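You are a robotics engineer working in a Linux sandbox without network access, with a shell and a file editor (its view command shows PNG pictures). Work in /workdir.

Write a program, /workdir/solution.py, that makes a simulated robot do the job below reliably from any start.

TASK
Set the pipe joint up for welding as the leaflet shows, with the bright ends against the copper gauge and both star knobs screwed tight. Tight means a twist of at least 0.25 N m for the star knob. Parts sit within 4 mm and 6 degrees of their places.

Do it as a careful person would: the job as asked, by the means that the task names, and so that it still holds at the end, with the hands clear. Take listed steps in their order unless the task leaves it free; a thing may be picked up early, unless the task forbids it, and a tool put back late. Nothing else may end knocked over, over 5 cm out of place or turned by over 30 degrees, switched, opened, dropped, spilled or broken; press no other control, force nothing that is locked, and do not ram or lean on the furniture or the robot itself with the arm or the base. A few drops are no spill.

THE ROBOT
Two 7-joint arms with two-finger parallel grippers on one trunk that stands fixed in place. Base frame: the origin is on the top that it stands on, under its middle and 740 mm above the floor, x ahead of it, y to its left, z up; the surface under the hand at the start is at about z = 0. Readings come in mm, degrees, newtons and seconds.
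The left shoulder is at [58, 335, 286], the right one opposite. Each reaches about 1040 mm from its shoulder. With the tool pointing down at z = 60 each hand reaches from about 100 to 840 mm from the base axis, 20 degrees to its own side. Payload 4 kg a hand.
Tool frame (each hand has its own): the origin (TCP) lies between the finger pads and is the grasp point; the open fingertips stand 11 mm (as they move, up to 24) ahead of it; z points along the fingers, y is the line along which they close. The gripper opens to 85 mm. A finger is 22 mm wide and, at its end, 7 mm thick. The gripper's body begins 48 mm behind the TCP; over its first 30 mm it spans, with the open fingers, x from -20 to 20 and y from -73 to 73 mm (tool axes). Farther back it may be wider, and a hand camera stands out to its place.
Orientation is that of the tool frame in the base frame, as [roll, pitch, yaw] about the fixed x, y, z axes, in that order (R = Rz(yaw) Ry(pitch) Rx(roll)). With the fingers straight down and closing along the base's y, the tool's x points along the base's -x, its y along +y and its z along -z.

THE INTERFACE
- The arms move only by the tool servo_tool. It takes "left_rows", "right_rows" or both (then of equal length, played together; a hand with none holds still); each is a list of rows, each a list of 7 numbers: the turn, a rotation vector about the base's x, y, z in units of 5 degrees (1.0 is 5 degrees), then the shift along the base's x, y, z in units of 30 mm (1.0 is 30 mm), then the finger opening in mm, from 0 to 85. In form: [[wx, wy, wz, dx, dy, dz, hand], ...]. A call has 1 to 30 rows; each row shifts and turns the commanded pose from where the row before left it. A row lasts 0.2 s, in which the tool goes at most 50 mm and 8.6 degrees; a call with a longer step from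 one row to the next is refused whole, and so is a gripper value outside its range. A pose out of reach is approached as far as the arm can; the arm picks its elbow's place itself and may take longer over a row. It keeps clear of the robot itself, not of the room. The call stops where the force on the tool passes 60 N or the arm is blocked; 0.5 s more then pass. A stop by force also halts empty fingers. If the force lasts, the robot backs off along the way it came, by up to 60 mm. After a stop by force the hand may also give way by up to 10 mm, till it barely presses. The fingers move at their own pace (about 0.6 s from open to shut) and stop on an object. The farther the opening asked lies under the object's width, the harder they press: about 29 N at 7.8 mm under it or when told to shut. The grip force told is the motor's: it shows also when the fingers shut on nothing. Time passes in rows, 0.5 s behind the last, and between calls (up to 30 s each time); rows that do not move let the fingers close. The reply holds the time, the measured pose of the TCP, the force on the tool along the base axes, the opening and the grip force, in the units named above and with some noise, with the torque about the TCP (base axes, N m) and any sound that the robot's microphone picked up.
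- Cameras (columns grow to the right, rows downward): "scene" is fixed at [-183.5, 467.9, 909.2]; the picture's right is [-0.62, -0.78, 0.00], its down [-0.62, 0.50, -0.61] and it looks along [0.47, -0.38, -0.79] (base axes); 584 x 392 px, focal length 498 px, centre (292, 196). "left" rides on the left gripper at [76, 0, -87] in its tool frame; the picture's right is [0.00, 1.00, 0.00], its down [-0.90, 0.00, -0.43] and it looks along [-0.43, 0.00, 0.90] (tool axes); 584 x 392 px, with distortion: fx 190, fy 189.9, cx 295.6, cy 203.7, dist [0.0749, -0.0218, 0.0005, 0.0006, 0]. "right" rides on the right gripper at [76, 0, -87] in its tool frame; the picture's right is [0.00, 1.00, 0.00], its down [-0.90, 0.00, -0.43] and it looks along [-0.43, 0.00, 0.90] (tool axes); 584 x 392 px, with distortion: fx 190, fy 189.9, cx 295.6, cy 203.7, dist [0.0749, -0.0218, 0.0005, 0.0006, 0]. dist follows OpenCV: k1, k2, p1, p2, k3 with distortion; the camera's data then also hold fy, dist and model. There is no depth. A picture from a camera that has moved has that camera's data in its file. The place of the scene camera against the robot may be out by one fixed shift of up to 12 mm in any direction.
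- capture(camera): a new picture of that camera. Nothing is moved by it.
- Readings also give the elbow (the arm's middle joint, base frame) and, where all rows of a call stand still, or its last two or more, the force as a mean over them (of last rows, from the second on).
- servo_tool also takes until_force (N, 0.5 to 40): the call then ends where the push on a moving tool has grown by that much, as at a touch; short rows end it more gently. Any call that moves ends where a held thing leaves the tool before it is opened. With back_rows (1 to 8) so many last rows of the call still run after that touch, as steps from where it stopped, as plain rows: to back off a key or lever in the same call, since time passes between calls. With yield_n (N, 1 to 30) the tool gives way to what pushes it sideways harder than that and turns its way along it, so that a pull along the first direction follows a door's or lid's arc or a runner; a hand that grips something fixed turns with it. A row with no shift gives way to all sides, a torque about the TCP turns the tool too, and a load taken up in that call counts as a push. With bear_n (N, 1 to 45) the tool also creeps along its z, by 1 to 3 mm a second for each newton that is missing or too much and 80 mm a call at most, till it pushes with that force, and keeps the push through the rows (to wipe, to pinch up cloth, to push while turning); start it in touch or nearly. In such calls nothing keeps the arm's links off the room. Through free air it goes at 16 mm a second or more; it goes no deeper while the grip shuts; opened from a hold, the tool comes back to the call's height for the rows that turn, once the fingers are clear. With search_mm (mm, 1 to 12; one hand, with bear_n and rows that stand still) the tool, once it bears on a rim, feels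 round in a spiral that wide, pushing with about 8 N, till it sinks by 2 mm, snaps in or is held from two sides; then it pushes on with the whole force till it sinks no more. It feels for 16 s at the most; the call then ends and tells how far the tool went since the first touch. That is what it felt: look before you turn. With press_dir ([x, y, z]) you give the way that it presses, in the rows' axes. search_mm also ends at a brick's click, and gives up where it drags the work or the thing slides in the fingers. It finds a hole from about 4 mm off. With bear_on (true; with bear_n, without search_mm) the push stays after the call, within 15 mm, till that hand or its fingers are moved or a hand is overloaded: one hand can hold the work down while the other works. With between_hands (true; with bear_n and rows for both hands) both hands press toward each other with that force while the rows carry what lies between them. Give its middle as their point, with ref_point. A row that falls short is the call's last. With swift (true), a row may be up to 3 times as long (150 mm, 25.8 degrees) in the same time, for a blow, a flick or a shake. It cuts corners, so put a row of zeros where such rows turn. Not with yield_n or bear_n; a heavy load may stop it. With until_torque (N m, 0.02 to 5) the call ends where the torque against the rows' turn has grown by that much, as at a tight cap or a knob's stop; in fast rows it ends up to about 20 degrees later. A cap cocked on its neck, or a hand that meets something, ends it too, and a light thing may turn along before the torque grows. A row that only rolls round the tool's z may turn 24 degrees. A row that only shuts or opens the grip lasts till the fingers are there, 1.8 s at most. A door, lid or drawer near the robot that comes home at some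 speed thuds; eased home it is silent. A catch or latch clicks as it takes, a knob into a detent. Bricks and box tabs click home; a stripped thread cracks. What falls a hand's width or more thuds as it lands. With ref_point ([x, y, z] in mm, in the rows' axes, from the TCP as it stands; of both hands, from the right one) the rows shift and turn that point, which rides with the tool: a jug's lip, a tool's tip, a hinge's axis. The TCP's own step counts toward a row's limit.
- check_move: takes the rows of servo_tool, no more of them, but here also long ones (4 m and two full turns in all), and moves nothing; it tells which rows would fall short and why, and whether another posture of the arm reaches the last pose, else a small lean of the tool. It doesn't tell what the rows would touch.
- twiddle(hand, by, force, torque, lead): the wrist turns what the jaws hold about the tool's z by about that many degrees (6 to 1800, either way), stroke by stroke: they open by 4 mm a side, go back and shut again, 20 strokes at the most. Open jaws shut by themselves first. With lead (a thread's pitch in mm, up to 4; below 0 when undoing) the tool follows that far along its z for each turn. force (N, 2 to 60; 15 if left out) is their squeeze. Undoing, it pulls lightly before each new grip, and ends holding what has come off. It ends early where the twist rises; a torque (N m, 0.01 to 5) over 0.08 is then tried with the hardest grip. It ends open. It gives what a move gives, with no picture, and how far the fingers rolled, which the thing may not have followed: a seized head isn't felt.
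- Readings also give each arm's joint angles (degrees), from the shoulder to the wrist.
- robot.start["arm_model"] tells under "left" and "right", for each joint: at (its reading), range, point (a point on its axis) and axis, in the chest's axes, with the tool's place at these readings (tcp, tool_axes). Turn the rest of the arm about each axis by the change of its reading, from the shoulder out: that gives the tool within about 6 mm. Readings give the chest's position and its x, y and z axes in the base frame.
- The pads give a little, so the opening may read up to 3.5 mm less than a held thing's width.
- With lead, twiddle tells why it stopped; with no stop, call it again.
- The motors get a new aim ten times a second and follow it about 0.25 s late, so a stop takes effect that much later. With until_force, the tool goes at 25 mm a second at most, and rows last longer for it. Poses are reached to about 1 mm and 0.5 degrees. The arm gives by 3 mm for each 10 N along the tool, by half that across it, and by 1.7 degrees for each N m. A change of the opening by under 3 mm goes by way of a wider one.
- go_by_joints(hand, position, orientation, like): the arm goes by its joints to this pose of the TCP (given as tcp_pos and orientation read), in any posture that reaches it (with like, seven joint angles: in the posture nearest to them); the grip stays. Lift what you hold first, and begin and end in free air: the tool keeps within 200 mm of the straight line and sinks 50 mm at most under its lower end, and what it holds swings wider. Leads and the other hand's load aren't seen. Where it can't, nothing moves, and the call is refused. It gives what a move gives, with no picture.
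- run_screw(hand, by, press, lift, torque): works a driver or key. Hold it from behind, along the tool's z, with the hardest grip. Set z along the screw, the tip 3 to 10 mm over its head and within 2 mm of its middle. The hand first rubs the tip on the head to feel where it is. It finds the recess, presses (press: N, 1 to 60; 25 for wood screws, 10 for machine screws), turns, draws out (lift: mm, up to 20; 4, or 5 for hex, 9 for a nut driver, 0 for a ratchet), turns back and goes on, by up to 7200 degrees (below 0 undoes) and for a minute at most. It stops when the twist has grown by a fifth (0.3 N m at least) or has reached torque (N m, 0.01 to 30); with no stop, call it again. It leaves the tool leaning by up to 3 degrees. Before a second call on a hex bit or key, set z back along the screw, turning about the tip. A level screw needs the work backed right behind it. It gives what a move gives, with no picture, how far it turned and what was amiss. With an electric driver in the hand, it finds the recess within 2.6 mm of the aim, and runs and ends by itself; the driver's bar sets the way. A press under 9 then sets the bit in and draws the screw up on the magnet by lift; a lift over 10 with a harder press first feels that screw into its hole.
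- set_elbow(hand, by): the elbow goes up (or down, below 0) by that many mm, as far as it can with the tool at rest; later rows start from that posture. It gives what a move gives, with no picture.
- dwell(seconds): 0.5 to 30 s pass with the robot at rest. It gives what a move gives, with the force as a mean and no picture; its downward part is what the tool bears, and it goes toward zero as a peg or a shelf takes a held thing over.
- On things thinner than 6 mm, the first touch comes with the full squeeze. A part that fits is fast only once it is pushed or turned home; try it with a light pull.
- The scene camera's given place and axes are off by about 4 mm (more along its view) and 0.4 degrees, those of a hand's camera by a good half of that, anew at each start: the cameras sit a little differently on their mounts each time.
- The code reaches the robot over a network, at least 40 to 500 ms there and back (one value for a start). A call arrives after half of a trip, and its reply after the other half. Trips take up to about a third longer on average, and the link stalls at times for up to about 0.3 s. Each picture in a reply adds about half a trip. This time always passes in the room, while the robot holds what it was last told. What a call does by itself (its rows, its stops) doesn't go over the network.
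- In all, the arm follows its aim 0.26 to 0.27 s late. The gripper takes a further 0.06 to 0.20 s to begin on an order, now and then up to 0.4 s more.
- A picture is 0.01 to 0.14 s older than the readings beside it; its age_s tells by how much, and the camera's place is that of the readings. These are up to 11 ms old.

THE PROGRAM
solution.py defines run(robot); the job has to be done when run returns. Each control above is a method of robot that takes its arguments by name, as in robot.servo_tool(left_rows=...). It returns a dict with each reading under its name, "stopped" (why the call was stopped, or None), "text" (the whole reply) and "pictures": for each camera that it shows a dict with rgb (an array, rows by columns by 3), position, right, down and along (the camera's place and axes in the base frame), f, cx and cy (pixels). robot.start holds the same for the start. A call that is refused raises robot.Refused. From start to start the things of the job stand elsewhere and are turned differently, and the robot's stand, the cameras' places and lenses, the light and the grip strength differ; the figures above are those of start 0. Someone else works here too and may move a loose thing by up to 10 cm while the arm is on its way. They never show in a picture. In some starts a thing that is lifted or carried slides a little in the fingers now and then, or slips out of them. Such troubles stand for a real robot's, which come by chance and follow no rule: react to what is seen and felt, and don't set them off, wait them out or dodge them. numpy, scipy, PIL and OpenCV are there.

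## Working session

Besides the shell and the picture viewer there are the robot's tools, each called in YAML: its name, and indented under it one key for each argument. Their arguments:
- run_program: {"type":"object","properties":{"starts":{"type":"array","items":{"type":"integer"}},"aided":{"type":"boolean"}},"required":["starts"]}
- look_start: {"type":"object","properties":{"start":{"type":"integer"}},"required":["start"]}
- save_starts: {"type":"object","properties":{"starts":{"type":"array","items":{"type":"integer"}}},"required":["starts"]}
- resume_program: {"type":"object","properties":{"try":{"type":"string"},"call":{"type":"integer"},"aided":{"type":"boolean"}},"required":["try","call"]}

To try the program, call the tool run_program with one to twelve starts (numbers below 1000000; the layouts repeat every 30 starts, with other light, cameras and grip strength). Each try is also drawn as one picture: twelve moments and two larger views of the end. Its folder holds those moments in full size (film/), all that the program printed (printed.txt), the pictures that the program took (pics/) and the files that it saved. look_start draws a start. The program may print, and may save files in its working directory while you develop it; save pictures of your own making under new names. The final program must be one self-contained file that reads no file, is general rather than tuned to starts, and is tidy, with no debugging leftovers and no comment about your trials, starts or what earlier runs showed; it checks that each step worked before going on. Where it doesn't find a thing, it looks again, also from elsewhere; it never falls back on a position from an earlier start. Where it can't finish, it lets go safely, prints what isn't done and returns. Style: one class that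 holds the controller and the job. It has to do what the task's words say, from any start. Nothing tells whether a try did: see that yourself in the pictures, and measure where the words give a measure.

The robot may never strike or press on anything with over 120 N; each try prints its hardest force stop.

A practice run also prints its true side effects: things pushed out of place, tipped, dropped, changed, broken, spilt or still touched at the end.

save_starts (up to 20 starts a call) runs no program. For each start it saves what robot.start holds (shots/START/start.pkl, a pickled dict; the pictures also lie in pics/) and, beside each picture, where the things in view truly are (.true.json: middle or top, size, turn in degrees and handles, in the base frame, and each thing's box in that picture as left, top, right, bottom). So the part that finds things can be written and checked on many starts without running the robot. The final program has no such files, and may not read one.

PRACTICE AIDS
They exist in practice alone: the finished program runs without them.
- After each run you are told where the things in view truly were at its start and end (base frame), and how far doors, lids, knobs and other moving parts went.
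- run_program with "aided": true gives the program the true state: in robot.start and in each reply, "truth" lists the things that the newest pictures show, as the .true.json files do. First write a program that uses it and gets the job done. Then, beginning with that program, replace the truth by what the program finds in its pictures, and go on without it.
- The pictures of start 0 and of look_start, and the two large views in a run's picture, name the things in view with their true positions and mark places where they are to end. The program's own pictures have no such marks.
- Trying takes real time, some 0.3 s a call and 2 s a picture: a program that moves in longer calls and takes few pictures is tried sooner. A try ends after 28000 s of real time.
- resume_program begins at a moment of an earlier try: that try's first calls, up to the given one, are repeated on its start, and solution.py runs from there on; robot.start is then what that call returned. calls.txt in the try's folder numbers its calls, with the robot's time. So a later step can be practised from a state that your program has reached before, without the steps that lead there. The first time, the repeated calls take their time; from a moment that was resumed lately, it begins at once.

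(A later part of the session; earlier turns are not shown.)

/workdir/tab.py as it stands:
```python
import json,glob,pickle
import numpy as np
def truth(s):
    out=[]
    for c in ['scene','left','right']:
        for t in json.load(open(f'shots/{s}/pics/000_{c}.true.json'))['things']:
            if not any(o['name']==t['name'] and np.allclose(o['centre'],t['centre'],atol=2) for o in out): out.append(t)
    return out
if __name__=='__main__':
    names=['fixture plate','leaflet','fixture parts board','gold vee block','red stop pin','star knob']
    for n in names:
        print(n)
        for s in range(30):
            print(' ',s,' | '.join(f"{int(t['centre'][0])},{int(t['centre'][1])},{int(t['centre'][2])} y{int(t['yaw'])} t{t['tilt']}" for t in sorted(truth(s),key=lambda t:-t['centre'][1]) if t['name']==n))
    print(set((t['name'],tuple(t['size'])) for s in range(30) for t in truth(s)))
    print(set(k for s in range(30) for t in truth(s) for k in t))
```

```bash
cd /workdir && sed -n 1,380p src/e_job.py
```

```text
# ---------------------------------------------------------------- the job

OTHER = {"left": "right", "right": "left"}
LIFTS = (None, (700, 240), (460, 280), (340, 360), (280, 450))
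SIGHTS = unit(np.array([(u, v, 1) for u in (0, -0.6, 0.6) for v in (-0.15, -0.55)]))
STANDOFF = 40
SURE = 0.62
PATIENCE = 9
SURVEY = ((-170, 0), (-190, 300), (-20, 420), (130, 330), (110, 0), (130, -330), (-20, -420), (-190, -300))


class PipeJointJob:
    """Finds the fixture and its parts with the cameras and puts the joint together."""

    def __init__(self, robot):
        self.robot = robot
        self.readings = robot.start
        self.opening = dict.fromkeys(HANDS, 85.0)
        self.held = dict.fromkeys(HANDS)
        self.tints = {}
        self.mounts = {camera: np.eye(4) for camera in HANDS + ("scene",)}
        self.plate, self.plate_doubted = None, True
        self.loose, self.placed, self.decoys, self.tried = [], [], [], []
        self.heights = np.full(CELLS.shape[:2], UNSEEN, np.float32)
        self.views = [self.view_of(camera, picture) for camera, picture in robot.start["pictures"].items()]
        self.fine = self.field = self.margins = None
        self.update_map(self.views)

    # ------------------------------------------------------------ moving

    def command(self, control, **arguments):
        """Calls a control of the robot and keeps its readings; returns why it stopped, if it did."""
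        self.readings = getattr(self.robot, control)(**arguments)
        return self.readings["stopped"]

    def tool(self, hand):
        return tool_pose(self.readings, hand)

    def joints(self, hand):
        return np.array(self.readings[hand + "_joint angles"], float)

    def balls(self, hand, joints):
        """An arm from above its shoulder on, with what it holds."""
        centres, radii = arm_balls(hand, joints)
        load = self.held[hand]
        if load is not None:
            corners = apply(arm_frames(hand, joints)[2] @ load.hold, load.kind.corners[::9])
            centres, radii = np.vstack([centres, corners]), np.r_[radii, np.full(len(corners), 15)]
        return centres[3:], radii[3:]

    def room_for(self, hand, joints, other=None):
        """The least gap between an arm and the room or the other arm, whose balls may be given."""
        balls = self.balls(hand, joints)
        other = other or self.balls(OTHER[hand], self.joints(OTHER[hand]))
        return min(room_around(self.field, balls), gap_between(balls, other) - 15)

    def route(self, hand, goal):
        """Postures that lead to a goal clear of everything, or None."""
        start, other = self.joints(hand), self.balls(OTHER[hand], self.joints(OTHER[hand]))
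        ends = [self.room_for(hand, joints, other) for joints in (start, goal)]
        for wanted, lifts in itertools.product((20, 5), sorted(itertools.product(range(len(LIFTS)), repeat=2), key=sum)):
            vias = [raised(hand, joints, *LIFTS[lift]) for joints, lift in zip((start, goal), lifts) if lift]
            if ends[1] < -10 or any(via is None for via in vias):
                continue
            path = [start] + vias + [goal]
            steps = np.vstack([np.linspace(a, b, int(np.abs(b - a).max() / 3) + 2) for a, b in zip(path, path[1:])])
            needed = np.minimum(wanted, np.minimum(*(gap - 6 + wanted / 60 * np.abs(steps - end).max(1)
                                                     for gap, end in zip(ends, (start, goal)))))
            if all(self.room_for(hand, joints, other) > gap for joints, gap in zip(steps, needed)):
                return path
        return None

    def follow(self, hand, path, tool=None):
        """Goes through postures by the joints, in short hops; the last one may be given as an exact pose."""
        hops = np.vstack([np.linspace(a, b, int(np.abs(b - a)[:6].max() / 55) + 2)[1:] for a, b in zip(path, path[1:])])
        for count, joints in enumerate(hops, 1):
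            pose = tool if tool is not None and count == len(hops) else arm_frames(hand, joints)[2]
            angles = Rotation.from_matrix(pose[:3, :3]).as_euler("xyz", degrees=True)
            stopped = self.command("go_by_joints", hand=hand, position=pose[:3, 3].tolist(),
                                   orientation=angles.tolist(), like=joints.tolist())
            if stopped:
                raise RuntimeError(f"the {hand} arm was stopped on its way: {stopped}")

    def folded(self, hand):
        """The posture in which an idle arm waits, high over its stand."""
        options = [FOLDED + np.r_[swing, np.zeros(6)] for swing in range(-60, 41, 20)]
        return max(options, key=lambda joints: min(room_around(self.field, self.balls(hand, joints)), 30)
                   - abs(joints[0] + 20) / 10)

    def rest(self, hand):
        """Folds an arm up, after the other one if that lies across its way."""
        for each in (hand, OTHER[hand], hand):
            goal = self.folded(each)
            done = np.abs(goal - self.joints(each))[[1, 3, 5]].max() < 10
            path = None if done else self.route(each, goal)
            if path is not None:
                self.follow(each, path)
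            if each == hand and (done or path is not None):
                return
        raise RuntimeError(f"the {hand} arm has no clear way to its rest")

    def travel(self, hand, tool):
        """Brings the tool to a pose in free air; an idle arm that is in the way folds up first."""
        goal, other = posture(hand, tool), OTHER[hand]
        if goal is None:
            raise RuntimeError(f"a pose is out of the {hand} arm's reach")
        path = self.route(hand, goal)
        crowded = gap_between(self.balls(hand, goal), self.balls(other, self.joints(other))) < 60
        crossed = (self.tool(other)[1, 3] - tool[1, 3]) * SIDE[hand] > 0
        if (path is None or crowded or crossed) and self.held[other] is None:
            self.rest(other)
            path = self.route(hand, goal)
        if path is None:
            raise RuntimeError(f"the {hand} arm has no clear way")
        self.follow(hand, path, tool)

    def glide(self, hand, goal, step=30.0, **guards):
        """Moves the tool straight to a pose, by rows of that many mm; returns why it stopped, if it did."""
        now = self.tool(hand)
        way, spin = goal[:3, 3] - now[:3, 3], rotvec(goal @ inverse(now))
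        count = int(max(np.linalg.norm(way) / step, np.linalg.norm(spin) / 6)) + 1
        row = [*(spin / count / 5).tolist(), *(way / count / 30).tolist(), self.opening[hand]]
        for done in range(0, count, 30):
            stopped = self.command("servo_tool", **{hand + "_rows": [row] * min(30, count - done)}, **guards)
            if stopped:
                return stopped
        return None

    def align(self, hand, goal, step=30.0, **guards):
        """Glides to a pose in free air and corrects what is left."""
        for _ in range(3):
            stopped = self.glide(hand, goal, step, **guards)
            if stopped:
                raise RuntimeError(f"the {hand} hand was stopped: {stopped}")
            distance, angle = apart(self.tool(hand), goal)
            if distance < 0.5 and angle < 0.35:
                return
        if distance > 3 or angle > 2:
            raise RuntimeError(f"the {hand} hand fell short of its aim")

    def set_fingers(self, hand, opening):
        self.opening[hand] = float(opening)
        self.command("servo_tool", **{hand + "_rows": [[0, 0, 0, 0, 0, 0, self.opening[hand]]] * 2})

    def press_down(self, hand, force, **extras):
        rows = [[0, 0, 0, 0, 0, 0, self.opening[hand]]] * 4
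        self.command("servo_tool", **{hand + "_rows": rows}, bear_n=force, press_dir=[0, 0, -1], **extras)

    def clear_above(self, hand, tool, least=0):
        """The lowest pose over this one at which the arm and its load are free to travel, or None."""
        for height in range(least, 260, 15):
            joints = posture(hand, shift(z=height) @ tool)
            if joints is None:
                break
            if room_around(self.field, self.balls(hand, joints)) > 10:
                return shift(z=height) @ tool
        return None

    def rise(self, hand):
        """Lifts the hand, and what it holds, straight up into free air."""
        if room_around(self.field, self.balls(hand, self.joints(hand))) > 10:
            return
        tool = self.tool(hand)
        above = self.clear_above(hand, tool)
        stopped = self.glide(hand, shift(z=80) @ tool if above is None else above, 20)
        if stopped:
            raise RuntimeError(f"the {hand} hand was stopped as it rose: {stopped}")

    def let_go(self, hand, opening):
        """Opens the fingers a little, draws them back along their line and rises."""
        self.set_fingers(hand, opening)
        self.held[hand] = None
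        self.glide(hand, self.tool(hand) @ shift(z=-STANDOFF), 12)
        self.rise(hand)

    # ------------------------------------------------------------ looking

    def view_of(self, camera, picture):
        """A picture with its camera's pose, its colours and the pixels that the robot leaves free."""
        rgb = np.ascontiguousarray(picture["rgb"], np.uint8)
        table = table_pixels(rgb)
        if len(table) > self.tints.get(camera, (200, None))[0]:
            colour = np.median(table, axis=0)
            self.tints[camera] = len(table), TABLE_TINT * colour[1] / colour
        lens = np.array([[picture["f"], 0, picture["cx"]], [0, picture.get("fy", picture["f"]), picture["cy"]], [0, 0, 1]])
        view = SimpleNamespace(camera=camera, rgb=rgb, screens=(), lens=lens, dist=np.array(picture.get("dist", np.zeros(5)), float),
                               nominal=camera_pose(picture), pose=camera_pose(picture) @ self.mounts[camera],
                               colours=colour_maps(rgb.astype(np.float32), self.tints.get(camera, (0, np.ones(3)))[1]))
        view.free = np.where(silhouette(view, robot_solids(self.readings, camera), 2), 0, 255).astype(np.uint8)
        return view

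    def look(self, camera):
        return self.view_of(camera, self.robot.capture(camera=camera)["pictures"][camera])

    def viewpoints(self, point, distance, slant, hands, earlier):
        """Tool poses from which a camera sees a point, the best first: (hand, pose, joints, eye)."""
        options = []
        for yaw, lean, sight in itertools.product(range(0, 360, 30), range(-60, 46, 15), SIGHTS):
            attitude = pointing_down(yaw, lean)
            camera = attitude @ CAMERA_IN_TOOL
            ray = camera[:3, :3] @ sight
            cost = ((np.degrees(np.arccos(-ray[2])) - slant) / 15) ** 2 + 3 * (1 - sight[2]) + (lean / 60) ** 2
            for view in earlier:
                cost += 4 * np.exp(-(np.linalg.norm(ray - unit(point - view.pose[:3, 3])) / 0.6) ** 2)
                cost += max(camera[:3, 0] @ view.pose[:3, 0], 0) ** 2
            for hand, farther in itertools.product(hands if cost < 12 else (), (1, 1.25, 1.6)):
                eye = point - farther * distance * ray
                tool = shift(*(eye - camera[:3, 3])) @ attitude
                joints = posture(hand, tool)
                if joints is not None:
                    way = np.abs(joints - self.joints(hand))
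                    options.append((cost + 5 * (farther - 1) + strain(joints) + way.max() / 120 + way[0] / 60,
                                    hand, tool, joints, eye))
        return [option[1:] for option in sorted(options, key=lambda option: option[0])]

    def inspect(self, point, distance, slant, hands=HANDS, earlier=()):
        """Pictures a point from about that distance and slant, unlike the earlier views; None if it cannot."""
        others = {hand: self.balls(OTHER[hand], self.joints(OTHER[hand]) if self.held[OTHER[hand]]
                                   else self.folded(OTHER[hand])) for hand in hands}
        tries = 0
        for hand, tool, joints, eye in self.viewpoints(point, distance, slant, hands, earlier):
            line = np.linspace(eye, point + 100 * unit(eye - point), 12), np.zeros(12)
            hidden = (height_under(self.fine, line[0]) > np.maximum(line[0][:, 2], UNSEEN)).any()
            if hidden or gap_between(line, others[hand]) < 5 or self.room_for(hand, joints, others[hand]) < 15:
                continue
            try:
                self.travel(hand, tool)
                if self.held[OTHER[hand]] is None and gap_between(line, self.balls(OTHER[hand], self.joints(OTHER[hand]))) < 50:
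                    self.rest(OTHER[hand])
                return self.look(hand)
            except (RuntimeError, self.robot.Refused) as trouble:
                tries += 1
                self.note(trouble)
                if tries > 3:
                    break
        return None

    def note(self, *what):
        pass

    def update_map(self, views=(), without=None):
        """Takes new views into the map and puts the fixture and the parts on it."""
        parts = self.loose + self.placed
        for view in views:
            carve(self.heights, view, self.plate, parts)
        solids = STANDS + solids_of(part for part in parts if part is not without)
        if self.plate is not None:
            solids += [apply(self.plate, solid) for solid in [PLATE] + FITTINGS]
        self.fine = relief(self.heights, solids)
        self.field = distance_field(self.fine)
        self.margins = list(itertools.accumulate((2, 3, 5), lambda fine, by: cv2.dilate(fine, disc(by)), initial=self.fine))

    def survey(self, spots, distance):
        """Pictures these spots from above."""
        for spot in spots:
            view = self.inspect(np.r_[spot[:2], 0], distance, 10)
            if view is not None:
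                self.views.append(view)
                self.update_map([view])

    def move_plate(self, plate):
        for part in self.placed:
            part.pose = plate @ inverse(self.plate) @ part.pose
        self.plate = plate

    def find_plate(self):
        for spot in ([], [(330, 0)], [(330, -300)], [(330, 300)], [(550, -150), (550, 150)]):
            self.survey(spot, 420)
            rough = guess_plate(self.views)
            if rough is None:
                continue
            self.survey([rough[:3, 3]], 380)
            plate = guess_plate(self.views[-1:])
            if plate is not None:
                self.move_plate(plate)
                self.update_map(self.views[-1:])
                return
        raise RuntimeError("the fixture plate was not found")

    def calibrate(self):
        """Measures the plate's pose, and how the cameras sit on the hands, by the plate's holes."""
        sightings = []
        for hand in HANDS:
            views = []
            for x, y in ((0, 0), (-20, 40), (-20, -40), (20, 0), (0, 0)):
                view = self.inspect(apply(self.plate, (x, y, 0)), 230, 20, [hand], views)
                if view is not None:
                    views.append(view)
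                    sightings.append((view, *measure_holes(view, self.plate)))
                if sum(len(holes) >= 8 for each, holes, _ in sightings if each.camera == hand) == 3:
                    break
            self.views += views
        if sum(len(holes) >= 8 for _, holes, _ in sightings) < 2:
            raise RuntimeError("the plate's holes could not be measured")
        rough, spread = self.plate, np.r_[20, 20, 0.15, 0.03, 0.03, 5, np.tile([3, 3, 3, 0.3, 0.3, 0.3], 2)]

        def misfit(values):
            self.move_plate(rough @ nudge(values[:6]))
            self.mounts.update(left=nudge(values[6:12]), right=nudge(values[12:]))
            for view in self.views:
                view.pose = view.nominal @ self.mounts[view.camera]
            gaps = [(project(view, apply(self.plate, holes)) - pixels).ravel() for view, holes, pixels in sightings]
            return np.r_[np.concatenate(gaps) / 0.5, values / spread]

        solved = least_squares(misfit, np.zeros(18), loss="soft_l1", x_scale=spread)
        gaps = misfit(solved.x)
        self.note("calibrated", [len(h) for _, h, _ in sightings], solved.x, round(np.sqrt(np.mean(gaps[:-18] ** 2)) * 0.5, 2), self.plate[:3, 3], heading(self.plate[:2, 0]))

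    def plate_in_place(self, views):
        """Whether those holes that the views should show are where they were measured."""
        expected = matched = 0
        for view in screened(views, solids_of(self.placed) + [apply(self.plate, solid) for solid in FITTINGS]):
            expected += np.all([visible(view, apply(self.plate, HOLES + rim)) for rim in circle(10, 0.5, count=4)], 0).sum()
            holes, pixels = measure_holes(view, self.plate)
            if len(holes):
                matched += (np.linalg.norm(on_level(view, pixels, PLATE_TOP) - apply(self.plate, holes), axis=1) < 3.5).sum()
        self.note("holes", expected, matched)
        return expected < 5 or matched > expected / 4

    def screens(self, point, but):
        """The solids near a point that can hide a part."""
        others = [part for part in self.loose + self.placed
                  if all(part is not other for other in but) and np.linalg.norm(middle_of(part.kind, part.pose) - point) < 160]
        near_plate = np.linalg.norm(self.plate[:3, 3] - point) < 260
        return solids_of(others) + [apply(self.plate, solid) for solid in [PLATE] + FITTINGS if near_plate]

    def missing(self, kind, parts):
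        return len(kind.places) - sum(part.kind is kind for part in parts)

    def take_stock(self, kinds, views, newest):
        """Searches pictures for those parts that are not accounted for; returns whether all are now."""
        lowest = cv2.erode(self.fine, np.ones((81, 81)))

        def could_lie_at(spot):
            return height_under(lowest, spot) <= PLATE_TOP + 1 and height_under(self.fine, spot) <= UNSEEN and (
                np.abs(apply(inverse(self.plate), spot)[:2]) < (450, 700)).all()

        for kind in kinds:
            for part in search(kind, views, newest, could_lie_at) if self.missing(kind, self.loose + self.placed) else ():
                decoys = [decoy for decoy in self.decoys if decoy.kind is kind and part.score < 0.8]
                if part.score > SURE and self.missing(kind, self.loose + self.placed) and not any(
                        overlap(part, other) for other in self.loose + self.placed + decoys):
                    self.loose.append(part)
                    self.note("found", kind.name, middle_of(kind, part.pose), round(part.score, 2))
        return not any(self.missing(kind, self.loose + self.placed) for kind in kinds)

    def hunt(self, kinds, views):
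        """Adds pictures of the bench from ever new sides until all parts of these kinds are found."""
        spots = apply(self.plate, np.c_[SURVEY, np.zeros(len(SURVEY))])
        newest = len(views)
        for spot in np.vstack([spots, spots]):
            if newest and self.take_stock(kinds, views, newest):
                return
            view = self.inspect(spot, 330, 30, HANDS, nearest_views(views, spot, 3))
            newest = int(view is not None)
            views += [view] * newest

    def locate(self, part):
        """Measures a loose part from close by; it may have been moved. Returns it, or None if it is not there."""
        kind, spot, views = part.kind, middle_of(part.kind, part.pose), []
        for _ in range(5):
            view = self.inspect(spot, 200, 30, HANDS, views[-2:])
            if view is None:
                break
            views.append(view)
            if len(views) < 2:
                continue
            alike = [other for other in self.loose if other.kind is kind]
            found = search(kind, screened(views[-3:], self.screens(spot, alike)), 2, lambda at: np.linalg.norm(at - spot) < 190)
            found = [each for each in found if each.score > SURE and not any(
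                overlap(each, other) for other in self.loose + self.placed if other is not part)]
            self.note("locate", kind.name, spot, [(middle_of(kind, each.pose), round(each.score, 2)) for each in found])
            if not found:
                continue
            nearest = min(found, key=lambda each: np.linalg.norm(middle_of(kind, each.pose) - spot))
            moved = np.linalg.norm(middle_of(kind, nearest.pose) - spot)
            part.pose, spot = nearest.pose, middle_of(kind, nearest.pose)
            if moved < 40:
```

```bash
cd /workdir && sed -n 381,750p src/e_job.py
```

```text
                self.refresh_map(part, views[-2:])
                return part
            views = views[-1:]
        self.loose = [other for other in self.loose if other is not part]
        self.decoys.append(part)
        return None

    def refresh_map(self, part, views):
        """Maps the ground round a part anew, in case something has been put there; the part itself is left off."""
        near = np.nonzero(np.linalg.norm(CELLS - middle_of(part.kind, part.pose)[:2], axis=2) < 90)
        ground = np.c_[CELLS[near], self.heights[near]]
        seen = tuple(index[np.all([visible(view, ground) for view in views], axis=0)] for index in near)
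        self.heights[seen] = np.maximum(self.heights[seen], 45)
        self.update_map(views, without=part)

    # ------------------------------------------------------------ planning

    def crowding(self, hand, tool, joints, width, opening):
        """A cost for how near the hand comes to things at a pose and on its way there; endless if it would touch."""
        points = np.vstack([apply(tool @ shift(z=-back), hand_points(width, opening)) for back in (0, STANDOFF / 2, STANDOFF)])
        free = [(points[:, 2] > height_under(margin, points) + 1.5).all() for margin in self.margins[1:]]
        if not free[0]:
            return np.inf
        centres, radii = self.balls(hand, joints)
        if room_around(self.field, (centres[:-7], radii[:-7])) < 5 or gap_between(
                (centres, radii), arm_balls(OTHER[hand], self.folded(OTHER[hand]))) < 10:
            return np.inf
        if self.clear_above(hand, tool @ shift(z=-STANDOFF)) is None or posture(hand, shift(z=110) @ tool) is None:
            return np.inf
        tried = sum(4 for other, pose in self.tried if other == hand and (np.array(apart(pose, tool)) < (6, 10)).all())
        return (3, 0.7, 0)[sum(free) - 1] + tried

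    def best_stance(self, hand, options, width, spares, bound=np.inf):
        """The cheapest of the stances in which the hand fits: (cost, pose, opening), the cost endless if none does."""
        best = np.inf, None, None
        for (cost, tool, joints), (rank, spare) in itertools.product(options, enumerate(spares)):
            if cost + rank < min(bound, best[0]):
                opening = min(width + spare, 85)
                best = min(best, (cost + rank + self.crowding(hand, tool, joints, width, opening), tool, opening),
                           key=lambda option: option[0])
        return best

    def plan(self, part, goals):
        """The best hand and hold that take a part to one of the goals, or None."""
        kind, options = part.kind, []
        sources = part.pose @ np.array(kind.twins)
        for (cost, hold, width), hand in itertools.product(holds(kind), HANDS):
            picks = stances(hand, sources @ inverse(hold))
            puts = picks and stances(hand, goals @ inverse(hold))
            if puts:
                cost += np.linalg.norm(part.pose[:2, 3] - SHOULDER[hand][:2]) / 250
                options.append((cost + picks[0][0] + puts[0][0], cost, hand, hold, width, picks, puts))
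        best, bound = None, 30
        for least, cost, hand, hold, width, picks, puts in sorted(options, key=lambda option: option[0]):
            if least >= bound:
                break
            pick_cost, pick, opening = self.best_stance(hand, picks, width, (18, 9), bound - cost - puts[0][0])
            put_cost, put, _ = self.best_stance(hand, puts, width, (7,), bound - cost - pick_cost)
            if cost + pick_cost + put_cost < bound:
                bound = cost + pick_cost + put_cost
                best = SimpleNamespace(kind=kind, hand=hand, hold=hold, width=width, opening=opening,
                                       pick=pick, source=pick @ hold, goal=put @ hold)
                best.cost = (cost, pick_cost, put_cost)
        return best

    def open_places(self, kind):
        """The poses, twins and all, in which a part of this kind is still wanted on the plate."""
        places = [self.plate @ place for place in kind.places]
        return np.array([place @ twin for place in places for twin in kind.twins if not any(
            part.kind is kind and misplaced(kind, part.pose, place)[0] < 20 for part in self.placed)])

    def spare_places(self, kind):
        """Sets of poses in which a part can lie on a free patch of the table, the handiest first."""
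        room = CELL * ndimage.distance_transform_edt(self.fine[::CELL, ::CELL] == 0)
        reach = np.array([np.linalg.norm(CELLS - SHOULDER[hand][:2], axis=2) for hand in HANDS])
        merit = np.minimum(room, 80) - 0.2 * np.maximum(np.abs(reach - 450) - 150, 0).sum(0) - 1000 * (room < 45)
        for _ in range(3):
            spot = CELLS.reshape(-1, 2)[merit.argmax()]
            merit -= 500 * (np.linalg.norm(CELLS - spot, axis=2) < 200)
            for up in kind.ups[:2]:
                laid = raising(up) @ shift(*-kind.middle)
                laid = shift(z=-apply(laid, kind.corners)[:, 2].min()) @ laid
                yield np.array([shift(*spot) @ turn(z=yaw) @ laid @ twin for yaw in range(0, 360, 30) for twin in kind.twins])

    # ------------------------------------------------------------ handling

    def still_holds(self, hand):
        return abs(self.readings[hand + "_opening"] - self.held[hand].width + 0.5) < min(4.5, 0.5 * self.held[hand].width)

    def check_hold(self, hand):
        if not self.still_holds(hand):
            raise RuntimeError(f"the {self.held[hand].kind.name} is not in the {hand} hand")

    def pick_up(self, part, plan):
        """Takes a part, after a last look that it is still there."""
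        hand, standoff = plan.hand, plan.pick @ shift(z=-STANDOFF)
        self.tried.append((hand, plan.pick))
        self.travel(hand, self.clear_above(hand, standoff))
        self.set_fingers(hand, plan.opening)
        self.align(hand, standoff, until_force=8)
        views = screened([self.look(hand)], self.screens(middle_of(part.kind, part.pose), [part]))
        seen = fit(part.kind, part.pose, views, (3, 3, 0.2, 0.2, 0.2, 2), reaches=(6, 4, 2, 2))
        score = agreement(part.kind, seen, views * 2)
        self.note("last look", np.array(misplaced(part.kind, seen, part.pose)), round(score, 2))
        if score < 0.35 or misplaced(part.kind, seen, part.pose)[0] > 3.5:
            raise RuntimeError(f"the {part.kind.name} is no longer where it was")
        stopped = self.glide(hand, plan.pick, 5, until_force=4)
        if apart(self.tool(hand), plan.pick)[0] > 3:
            raise RuntimeError(f"the fingers did not get round the {part.kind.name}: {stopped}")
        if stopped:
            self.glide(hand, self.tool(hand) @ shift(z=-1.5))
        error = (inverse(self.tool(hand)) @ plan.pick)[:3, 3]
        self.set_fingers(hand, 0)
        plan.hold = shift(error[0], 0, error[2]) @ plan.hold
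        self.held[hand] = plan
        self.note("gripped", self.readings[hand + "_opening"], self.readings[hand + "_gripper_force"], error, self.readings[hand + "_ft_force"])
        if not self.still_holds(hand):
            self.let_go(hand, plan.opening)
            raise RuntimeError(f"the grip on the {part.kind.name} failed")
        self.loose = [other for other in self.loose if other is not part]
        stopped = self.glide(hand, shift(z=24) @ self.tool(hand), 6)
        if stopped:
            raise RuntimeError(f"the {part.kind.name} did not come up: {stopped}")
        self.rise(hand)
        self.check_hold(hand)

    def measure_hold(self, hand):
        """Measures with both hands' cameras how a part sits in the fingers; returns the views."""
        load = self.held[hand]
        kind, guess = load.kind, self.tool(hand) @ load.hold
        side = self.inspect(middle_of(kind, guess) - (0, 0, 15), 220, 62, [OTHER[hand]])
        views = screened([view for view in (side, self.look(hand)) if view is not None], self.screens(guess[:3, 3], []))
        self.check_hold(hand)
        tool, best = self.tool(hand), (0, None)
        for sink, swing in itertools.product((0, 7, 14), (0, -12, 12, -26, 26)):
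            pivot = tool @ shift(z=fingertip(load.width) - 8)
            start = shift(z=-sink) @ pivot @ turn(y=swing) @ inverse(pivot) @ tool @ load.hold
            pose = fit(kind, start, views, (3, 0.4, 4, 0.5, 5, 0.5), tool)
            best = max(best, (agreement(kind, pose, (views * 2)[:2]), pose), key=lambda option: option[0])
            if best[0] > 0.7:
                break
        self.note("in hand", len(views), round(best[0], 2), None if best[1] is None else
                  (middle_of(kind, inverse(tool) @ best[1]) - middle_of(kind, load.hold), rotvec(inverse(tool) @ best[1] @ inverse(load.hold))))
        if best[0] < 0.4:
            raise RuntimeError(f"the {kind.name} cannot be made out in the fingers")
        load.hold = inverse(tool) @ best[1]
        return views

    def carry(self, hand):
        """Brings the held part over its goal."""
        load = self.held[hand]
        above = self.clear_above(hand, load.goal @ inverse(load.hold), load.kind.entry)
        if above is None:
            raise RuntimeError(f"there is no room over the place of the {load.kind.name}")
        self.travel(hand, above)
        self.check_hold(hand)

    def aim(self, hand, goals):
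        """The handiest tool pose that puts the held part, as it now sits in the fingers, at one of the goals, or None."""
        load = self.held[hand]
        options = sorted(((cost + apart(tool, self.tool(hand))[1] / 15, tool, joints) for cost, tool, joints in stances(
            hand, shift(z=3) @ goals @ inverse(load.hold))), key=lambda option: option[0])
        self.held[hand] = None
        _, tool, _ = self.best_stance(hand, options, load.width, (4,))
        self.held[hand] = load
        return None if tool is None else shift(z=-3) @ tool

    def insert(self, hand):
        """Lowers the held part into its place; returns whether it went home."""
        load = self.held[hand]
        kind, home = load.kind, self.aim(hand, load.goal @ np.array(load.kind.twins))
        if home is None or apart(home, self.tool(hand))[1] > 60:
            raise RuntimeError(f"the {kind.name} has slid too far in the fingers")
        aside = np.eye(4)
        if kind is PIPE:
            inward = load.goal[:3, 2]
            home = shift(*(inward * (0.6 if self.missing(PIPE, self.placed) == 1 else -0.2))) @ home
            aside = shift(*(-10 * inward))
        self.align(hand, shift(z=self.tool(hand)[2, 3] - home[2, 3]) @ aside @ home)
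        self.align(hand, shift(z=kind.entry + 4) @ aside @ home, 10, until_force=6)
        if kind is PIPE:
            self.align(hand, shift(z=kind.entry + 2) @ home, 3)
        self.check_hold(hand)
        stopped = self.glide(hand, shift(z=home[2, 3] - self.tool(hand)[2, 3] - 3) @ self.tool(hand), 2, until_force=4)
        self.check_hold(hand)
        self.note("touch", self.tool(hand)[:3, 3] - home[:3, 3], self.readings[hand + "_ft_force"], bool(stopped))
        self.press_down(hand, 8)
        self.note("pressed", self.tool(hand)[:3, 3] - home[:3, 3], self.readings[hand + "_ft_force"])
        if self.tool(hand)[2, 3] - home[2, 3] > 3.5 and kind is not PIPE:
            self.press_down(hand, 10, search_mm=4)
            self.note("searched", self.tool(hand)[:3, 3] - home[:3, 3], self.readings["stopped"])
        return self.tool(hand)[2, 3] - home[2, 3] < 3.5

    def put_in_place(self, hand):
        """Sets the held part in its place and checks that it sits there."""
        load = self.held[hand]
        self.carry(hand)
        for _ in range(4):
            if not self.plate_in_place(self.measure_hold(hand)):
                self.plate_doubted = True
                raise RuntimeError("the plate is not where it was")
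            if self.insert(hand):
                break
            self.rise(hand)
        else:
            raise RuntimeError(f"the {load.kind.name} does not go into its place")
        part = SimpleNamespace(kind=load.kind, pose=load.goal, tight=False)
        self.placed.append(part)
        self.update_map()
        self.let_go(hand, load.width + 7)
        self.confirm(part)

    def sits_right(self, part, views):
        """Whether the views show a part at its place, rather than high above it or the wrong way round."""
        kind = part.kind
        clear = screened(views, self.screens(middle_of(kind, part.pose), [part]))
        starts = [shift(z=height) @ part.pose for height in (0, 8, 16)] + [part.pose @ turn(x=180)] * (kind is PIPE)
        fits = [fit(kind, start, clear, (2, 2, 2, 2, 2, 2), reaches=(6, 4, 2, 2)) for start in starts]
        scores = [agreement(kind, pose, clear) + 0.05 * (pose is fits[0]) for pose in fits]
        distance, angle = misplaced(kind, fits[np.argmax(scores)], part.pose)
        self.note("verify", kind.name, np.round(100 * np.array(scores)), middle_of(kind, fits[np.argmax(scores)]) - middle_of(kind, part.pose), round(angle, 1))
        return max(scores) > 0.5 and distance < 4 and angle < 5

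    def confirm(self, part):
        """Checks a placed part, from further sides if need be; one that sits wrong counts as loose again."""
        views = [self.look(camera) for camera in HANDS]
        for _ in range(4):
            if self.sits_right(part, views[-2:]):
                return
            view = self.inspect(middle_of(part.kind, part.pose), 190, 45, HANDS, views[-2:])
            views += [view] * (view is not None)
        self.placed = [other for other in self.placed if other is not part]
        self.loose.insert(0, part)
        raise RuntimeError(f"the {part.kind.name} does not sit in its place")

    def set_aside(self, hand):
        """Puts the held part down at its goal on the table."""
        load = self.held[hand]
        self.carry(hand)
        self.glide(hand, shift(z=-12) @ load.goal @ inverse(load.hold), 4, until_force=3)
        self.loose.insert(0, SimpleNamespace(kind=load.kind, pose=self.tool(hand) @ load.hold))
        self.update_map()
        self.let_go(hand, load.width + 7)

    def tighten(self, knob):
        """Screws a knob that sits on its stud down until it is tight."""
        width = KNOB.grips[0][1]
        self.update_map(without=knob)
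        tools = [knob.pose @ shift(z=7) @ pointing_down(yaw) @ shift(z=-fingertip(width)) for yaw in range(0, 360, 15)]
        options = {hand: self.best_stance(hand, [(cost + abs(joints[6]) / 40, tool, joints) for cost, tool, joints in stances(
            hand, tools)], width, (14,)) for hand in HANDS}
        hand = min(HANDS, key=lambda hand: options[hand][0] + np.linalg.norm(self.tool(hand)[:3, 3] - knob.pose[:3, 3]) / 200)
        _, tool, opening = options[hand]
        self.update_map()
        if tool is None:
            raise RuntimeError("no hand can turn the star knob")
        self.tried.append((hand, tool))
        self.travel(hand, self.clear_above(hand, tool))
        self.set_fingers(hand, opening)
        self.align(hand, tool, 8, until_force=5)
        for _ in range(6):
            stopped = self.command("twiddle", hand=hand, by=720, force=15, torque=KNOB_TORQUE, lead=THREAD_PITCH)
            self.note("twiddle", self.tool(hand)[:3, 3] - tool[:3, 3], self.joints(hand)[6], self.readings[hand + "_opening"], self.readings["text"].split("]]")[-1].replace("\n", "; "))
            if stopped:
                break
        knob.pose = shift(z=PLATE_TOP + KNOB_HOME - knob.pose[2, 3]) @ knob.pose
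        self.update_map()
        self.let_go(hand, opening)
        self.confirm(knob)
        knob.tight = "torque" in (stopped or "")
        if not knob.tight:
            raise RuntimeError(f"the star knob is not tight: {stopped}")

    def free_hand(self, hand):
        """Puts down what a hand holds, or notes where what it lost is to be looked for, and lifts the hand."""
        load = self.held[hand]
        if load is not None and not self.still_holds(hand):
            spot = middle_of(load.kind, self.tool(hand) @ load.hold)
            self.loose.insert(0, SimpleNamespace(kind=load.kind, pose=shift(*spot[:2], 25) @ shift(*-load.kind.middle)))
            self.update_map()
            self.let_go(hand, min(load.width + 7, 85))
        self.rise(hand)
        for goals in self.spare_places(load.kind) if self.held[hand] else ():
            tool = self.aim(hand, goals)
            if tool is not None:
                load.goal = tool @ load.hold
                return self.set_aside(hand)
        if self.held[hand]:
            load.goal = load.source
            self.set_aside(hand)

    def add_part(self, kind):
        """Takes one part of a kind to its place, or to a spot from which it can be taken there."""
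        if not any(part.kind is kind for part in self.loose):
            self.hunt([kind], [])
        parts = [part for part in self.loose if part.kind is kind]
        if not parts:
            raise RuntimeError(f"no {kind.name} was found")
        part = self.locate(parts[0])
        if part is None:
            raise RuntimeError(f"the {kind.name} is not where it was expected")
        plan = self.plan(part, self.open_places(kind))
        direct = plan is not None
        for goals in () if direct else self.spare_places(kind):
            plan = plan or self.plan(part, goals)
        if plan is None:
            self.loose.sort(key=lambda other: other is part)
            raise RuntimeError(f"no hand can take the {kind.name}")
        self.note("plan", kind.name, plan.hand, direct, np.array(plan.cost), plan.width, plan.opening, plan.pick[:3, 2], (plan.goal @ inverse(plan.hold))[:3, 2],
                  posture(plan.hand, plan.pick), posture(plan.hand, plan.goal @ inverse(plan.hold)))
        self.pick_up(part, plan)
        if direct:
            self.put_in_place(plan.hand)
        else:
            self.set_aside(plan.hand)

    # ------------------------------------------------------------ the whole job

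    def take_bearings(self):
        """Measures the plate, finds the parts and maps the bench."""
        self.find_plate()
        self.survey(apply(self.plate, np.c_[SURVEY, np.zeros(len(SURVEY))]), 380)
        self.calibrate()
        self.views = [view for view in self.views if view.camera != "scene"]
        self.hunt(LEAFLET_ORDER, self.views)
        self.heights[:] = UNSEEN
        self.update_map(self.views)
        self.views, self.plate_doubted = [], False

    def open_steps(self):
        """What is still to do, in the order of the leaflet: (words, action)."""
        steps = [("find the plate and the parts", self.take_bearings)] * self.plate_doubted
        steps += [("tighten a star knob", functools.partial(self.tighten, part))
                  for part in self.placed if part.kind is KNOB and not part.tight]
        return steps + [(f"place a {kind.name}", functools.partial(self.add_part, kind))
                        for kind in LEAFLET_ORDER for _ in range(self.missing(kind, self.placed))]

    def attempt(self, action, *arguments):
        """Does an action; returns whether it went through."""
        try:
            action(*arguments)
            return True
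        except Exception as setback:
            print("setback:", setback)
            self.note("TROUBLE", setback)
            return False

    def free_hands(self):
        for hand in HANDS:
            any(self.attempt(self.free_hand, hand) for _ in range(3))

    def run(self):
        most, patience = 0, PATIENCE
        while self.open_steps() and patience:
            if not self.attempt(self.open_steps()[0][1]):
                self.free_hands()
            done = len(self.placed) + sum(part.tight for part in self.placed)
            most, patience = max(most, done), PATIENCE if done > most else patience - 1
        for hand in HANDS:
            self.attempt(self.rest, hand)
        for words, _ in self.open_steps():
            print("not done:", words)


def run(robot):
    PipeJointJob(robot).run()
```

```bash
cd /workdir && cat src/z_dev.py lib.py lg; ls runs runs/011_start0 | head -80
```

```text
import pickle, time, traceback
np.set_printoptions(suppress=True, precision=1, linewidth=200)


class Dev(PipeJointJob):
    def __init__(self, robot):
        self.count, self.calls = 0, -3
        self.out, self.log = open('record.pkl', 'wb'), open('log.txt', 'w', buffering=1)
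        super().__init__(robot)

    def keep(self, *what):
        pickle.dump(what, self.out)
        self.out.flush()

    def note(self, *what):
        self.log.write(' '.join([f"[{self.readings['time_s']:.0f} v{self.count} c{self.calls}]"] + [str(w).replace('np.float64', '').replace('array', '') for w in what]) + '\n')
        if what[0] == 'TROUBLE' and not isinstance(what[1], (RuntimeError, self.robot.Refused)): self.log.write(traceback.format_exc())
        if what[0] in ('TROUBLE', 'calibrated'): self.keep('mark', what[0], None, None, self.state())

    def view_of(self, camera, picture):
        view = super().view_of(camera, picture)
        self.calls += 1
        view.index = self.count
        self.count += 1
        self.keep('view', camera, dict(picture), {k: v for k, v in self.readings.items() if k != 'pictures'})
        return view

    def state(self):
        parts = lambda ps: [(p.kind.name, p.pose.copy()) for p in ps]
        return dict(view=self.count, loose=parts(self.loose), placed=parts(self.placed), heights=self.heights.astype(np.int16), plate=self.plate, mounts=dict(self.mounts),
                    held={h: l and (l.kind.name, l.hold.copy(), l.width, l.goal) for h, l in self.held.items()}, readings={k: v for k, v in self.readings.items() if k != 'pictures'})

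    def plan(self, part, goals):
        self.keep('mark', 'plan', part.kind.name, part.pose.copy(), self.state())
        return super().plan(part, goals)

    def locate(self, part):
        self.keep('mark', 'locate', part.kind.name, part.pose.copy(), self.state())
        return super().locate(part)

    def measure_hold(self, hand):
        self.keep('mark', 'hold', hand, None, self.state())
        return super().measure_hold(hand)

    def sits_right(self, part, views):
        self.keep('mark', 'verify', [v.index for v in views], None, self.state())
        return super().sits_right(part, views)

    def command(self, control, **a):
        self.calls += 1
        stopped = super().command(control, **a)
        for line in self.readings['text'].split('\n'):
            if not line.startswith(('time_s', 'left', 'right', 'chest', 'stopped', 'fingers rolled', 'strokes')): self.note('EXTRA', control, line)
        if stopped and not (a.get('until_force') or a.get('bear_n') or control == 'twiddle'): self.note('STOP', control, stopped)
        if control == 'go_by_joints':
            off = np.abs(self.joints(a['hand']) - a['like']).max()
            if off > 15: self.note('posture off', a['hand'], np.array(a['like']), self.joints(a['hand']))
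        return stopped


def run(robot):
    t0 = time.process_time()
    job = Dev(robot)
    try:
        job.run()
    except Exception:
        print(traceback.format_exc())
    job.note('end; cpu', round(time.process_time() - t0))
    job.keep('mark', 'end', None, None, job.state())
import glob
for f in sorted(glob.glob('src/[a-y]_*.py')): exec(compile(open(f).read(),f,'exec'))
import pickle,mont,time,json
from tab import truth
np.set_printoptions(suppress=True,precision=2,linewidth=190)
def read(path):
    f=open(path+'/record.pkl','rb'); first=pickle.load(f)
    if isinstance(first,dict): return first
    items=[first]
    while True:
        try: items.append(pickle.load(f))
        except Exception: break
    marks=[i[1:] for i in items if i[0]=='mark']
    return dict(record=[i[1:] for i in items if i[0]=='view'],marks=marks,mounts=marks[-1][3]['mounts'],plate=marks[-1][3]['plate'])
def load(path,only=None):
    """a job with all recorded views"""
    R=read(path); rec=R['record']
    start=dict(rec[0][2]); start['pictures']={c:p for c,p,_ in rec[:3]}
    j=PipeJointJob(SimpleNamespace(start=start,Refused=KeyError)); j.mounts=R['mounts']; j.plate=R['plate']; j.R=R
    j.note=print; j.views=[]
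    for i,(c,p,r) in enumerate(rec):
        if only is not None and i not in only: j.views.append(SimpleNamespace(readings=r)); continue
        j.readings=r; v=j.view_of(c,p); v.index=i; v.readings=r; j.views.append(v)
    return j
def true_plate(s):
    p=[t for t in truth(s) if t['name']=='fixture plate'][0]
    return shift(*p['centre'][:2],30)@turn(z=p['yaw']+90)@shift(x=-15)
def draw(v,parts=(),mask=True,pts=()):
    im=v.rgb[:,:,::-1].astype(np.uint8).copy()
    if mask: cv2.drawContours(im,cv2.findContours((v.free>0).astype(np.uint8),cv2.RETR_LIST,cv2.CHAIN_APPROX_NONE)[0],-1,(255,0,255))
    for k,pose in parts:
        for c,P,n in outline(k,pose,v):
            for u in np.round(project(v,apply(pose,P))).astype(int):
                if 0<=u[0]<584 and 0<=u[1]<392: im[u[1],u[0]]=(255,255,0)
    for u in np.round(pts).astype(int):
        if 0<=u[0]<584 and 0<=u[1]<392: im[u[1],u[0]]=(0,255,255)
    return im
def showmap(fine):
    return cv2.applyColorMap((np.sqrt(np.minimum(fine,400)/400)*255).astype(np.uint8)[::-2,::-2],cv2.COLORMAP_TURBO)
KIND={k.name:k for k in LEAFLET_ORDER}
def restore(j,st):
    mk=lambda ps:[SimpleNamespace(kind=KIND[n],pose=p) for n,p in ps]
    j.loose,j.placed=mk(st['loose']),mk(st['placed']); j.heights=st['heights'].astype(np.float32); j.plate=st['plate']
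    j.held={h:l and SimpleNamespace(kind=KIND[l[0]],hold=l[1],width=l[2],goal=l[3]) for h,l in st['held'].items()}
    j.readings=st.get('readings') or j.views[min(st['view'],len(j.views))-1].readings; j.update_map()
def crop(v,parts,c,half=45,sc=3):
    u=project(v,c); o=np.round(u).astype(int)-half
    im=cv2.resize(cv2.getRectSubPix(v.rgb[:,:,::-1].astype(np.uint8),(2*half,2*half),tuple(map(float,o+half-0.5))),None,fx=sc,fy=sc,interpolation=cv2.INTER_CUBIC)
    for k,pose in parts:
        for col,P,n in outline(k,pose,v):
            px=project(v,apply(pose,P)); off,sure,step=probe_edges(v,col,px,n,2)
            for q,of,st,su in zip(px,off,step,sure):
                hit=min(st/.4+.4*su*(col=='grey'),1)*np.exp(-.5*(of/1.1)**4)
                cv2.circle(im,tuple(np.round((q-o+.5)*sc-.5).astype(int)),1,(255,255,0) if hit>.5 else (255,0,255),-1)
    cv2.putText(im,str(v.index),(2,12),0,.45,(255,255,255))
    return im
#!/bin/bash
# lg run start [pattern] [before] [after]
f=runs/$1_start$2/log.txt
if [ -n "$3" ]; then grep -B${4:-4} -A${5:-6} -E "$3" $f; else cat $f; fi | grep -v EXTRA | sed 's/; the commanded pose.*//; s/  */ /g; s/\[ /[/g' | cut -c1-${W:-190}
runs:
002_start1
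004_start1
005_start5
006_start1
007_start1
008_start0
008_start14
008_start9
009_start1
010_start1
011_start0
011_start10
011_start11
011_start13
011_start15
011_start2
011_start3
011_start4
011_start6
011_start7
011_start8
011_start9

runs/011_start0:
calls.txt
film
film.png
log.txt
pics
printed.txt
record.pkl
solution.py
```

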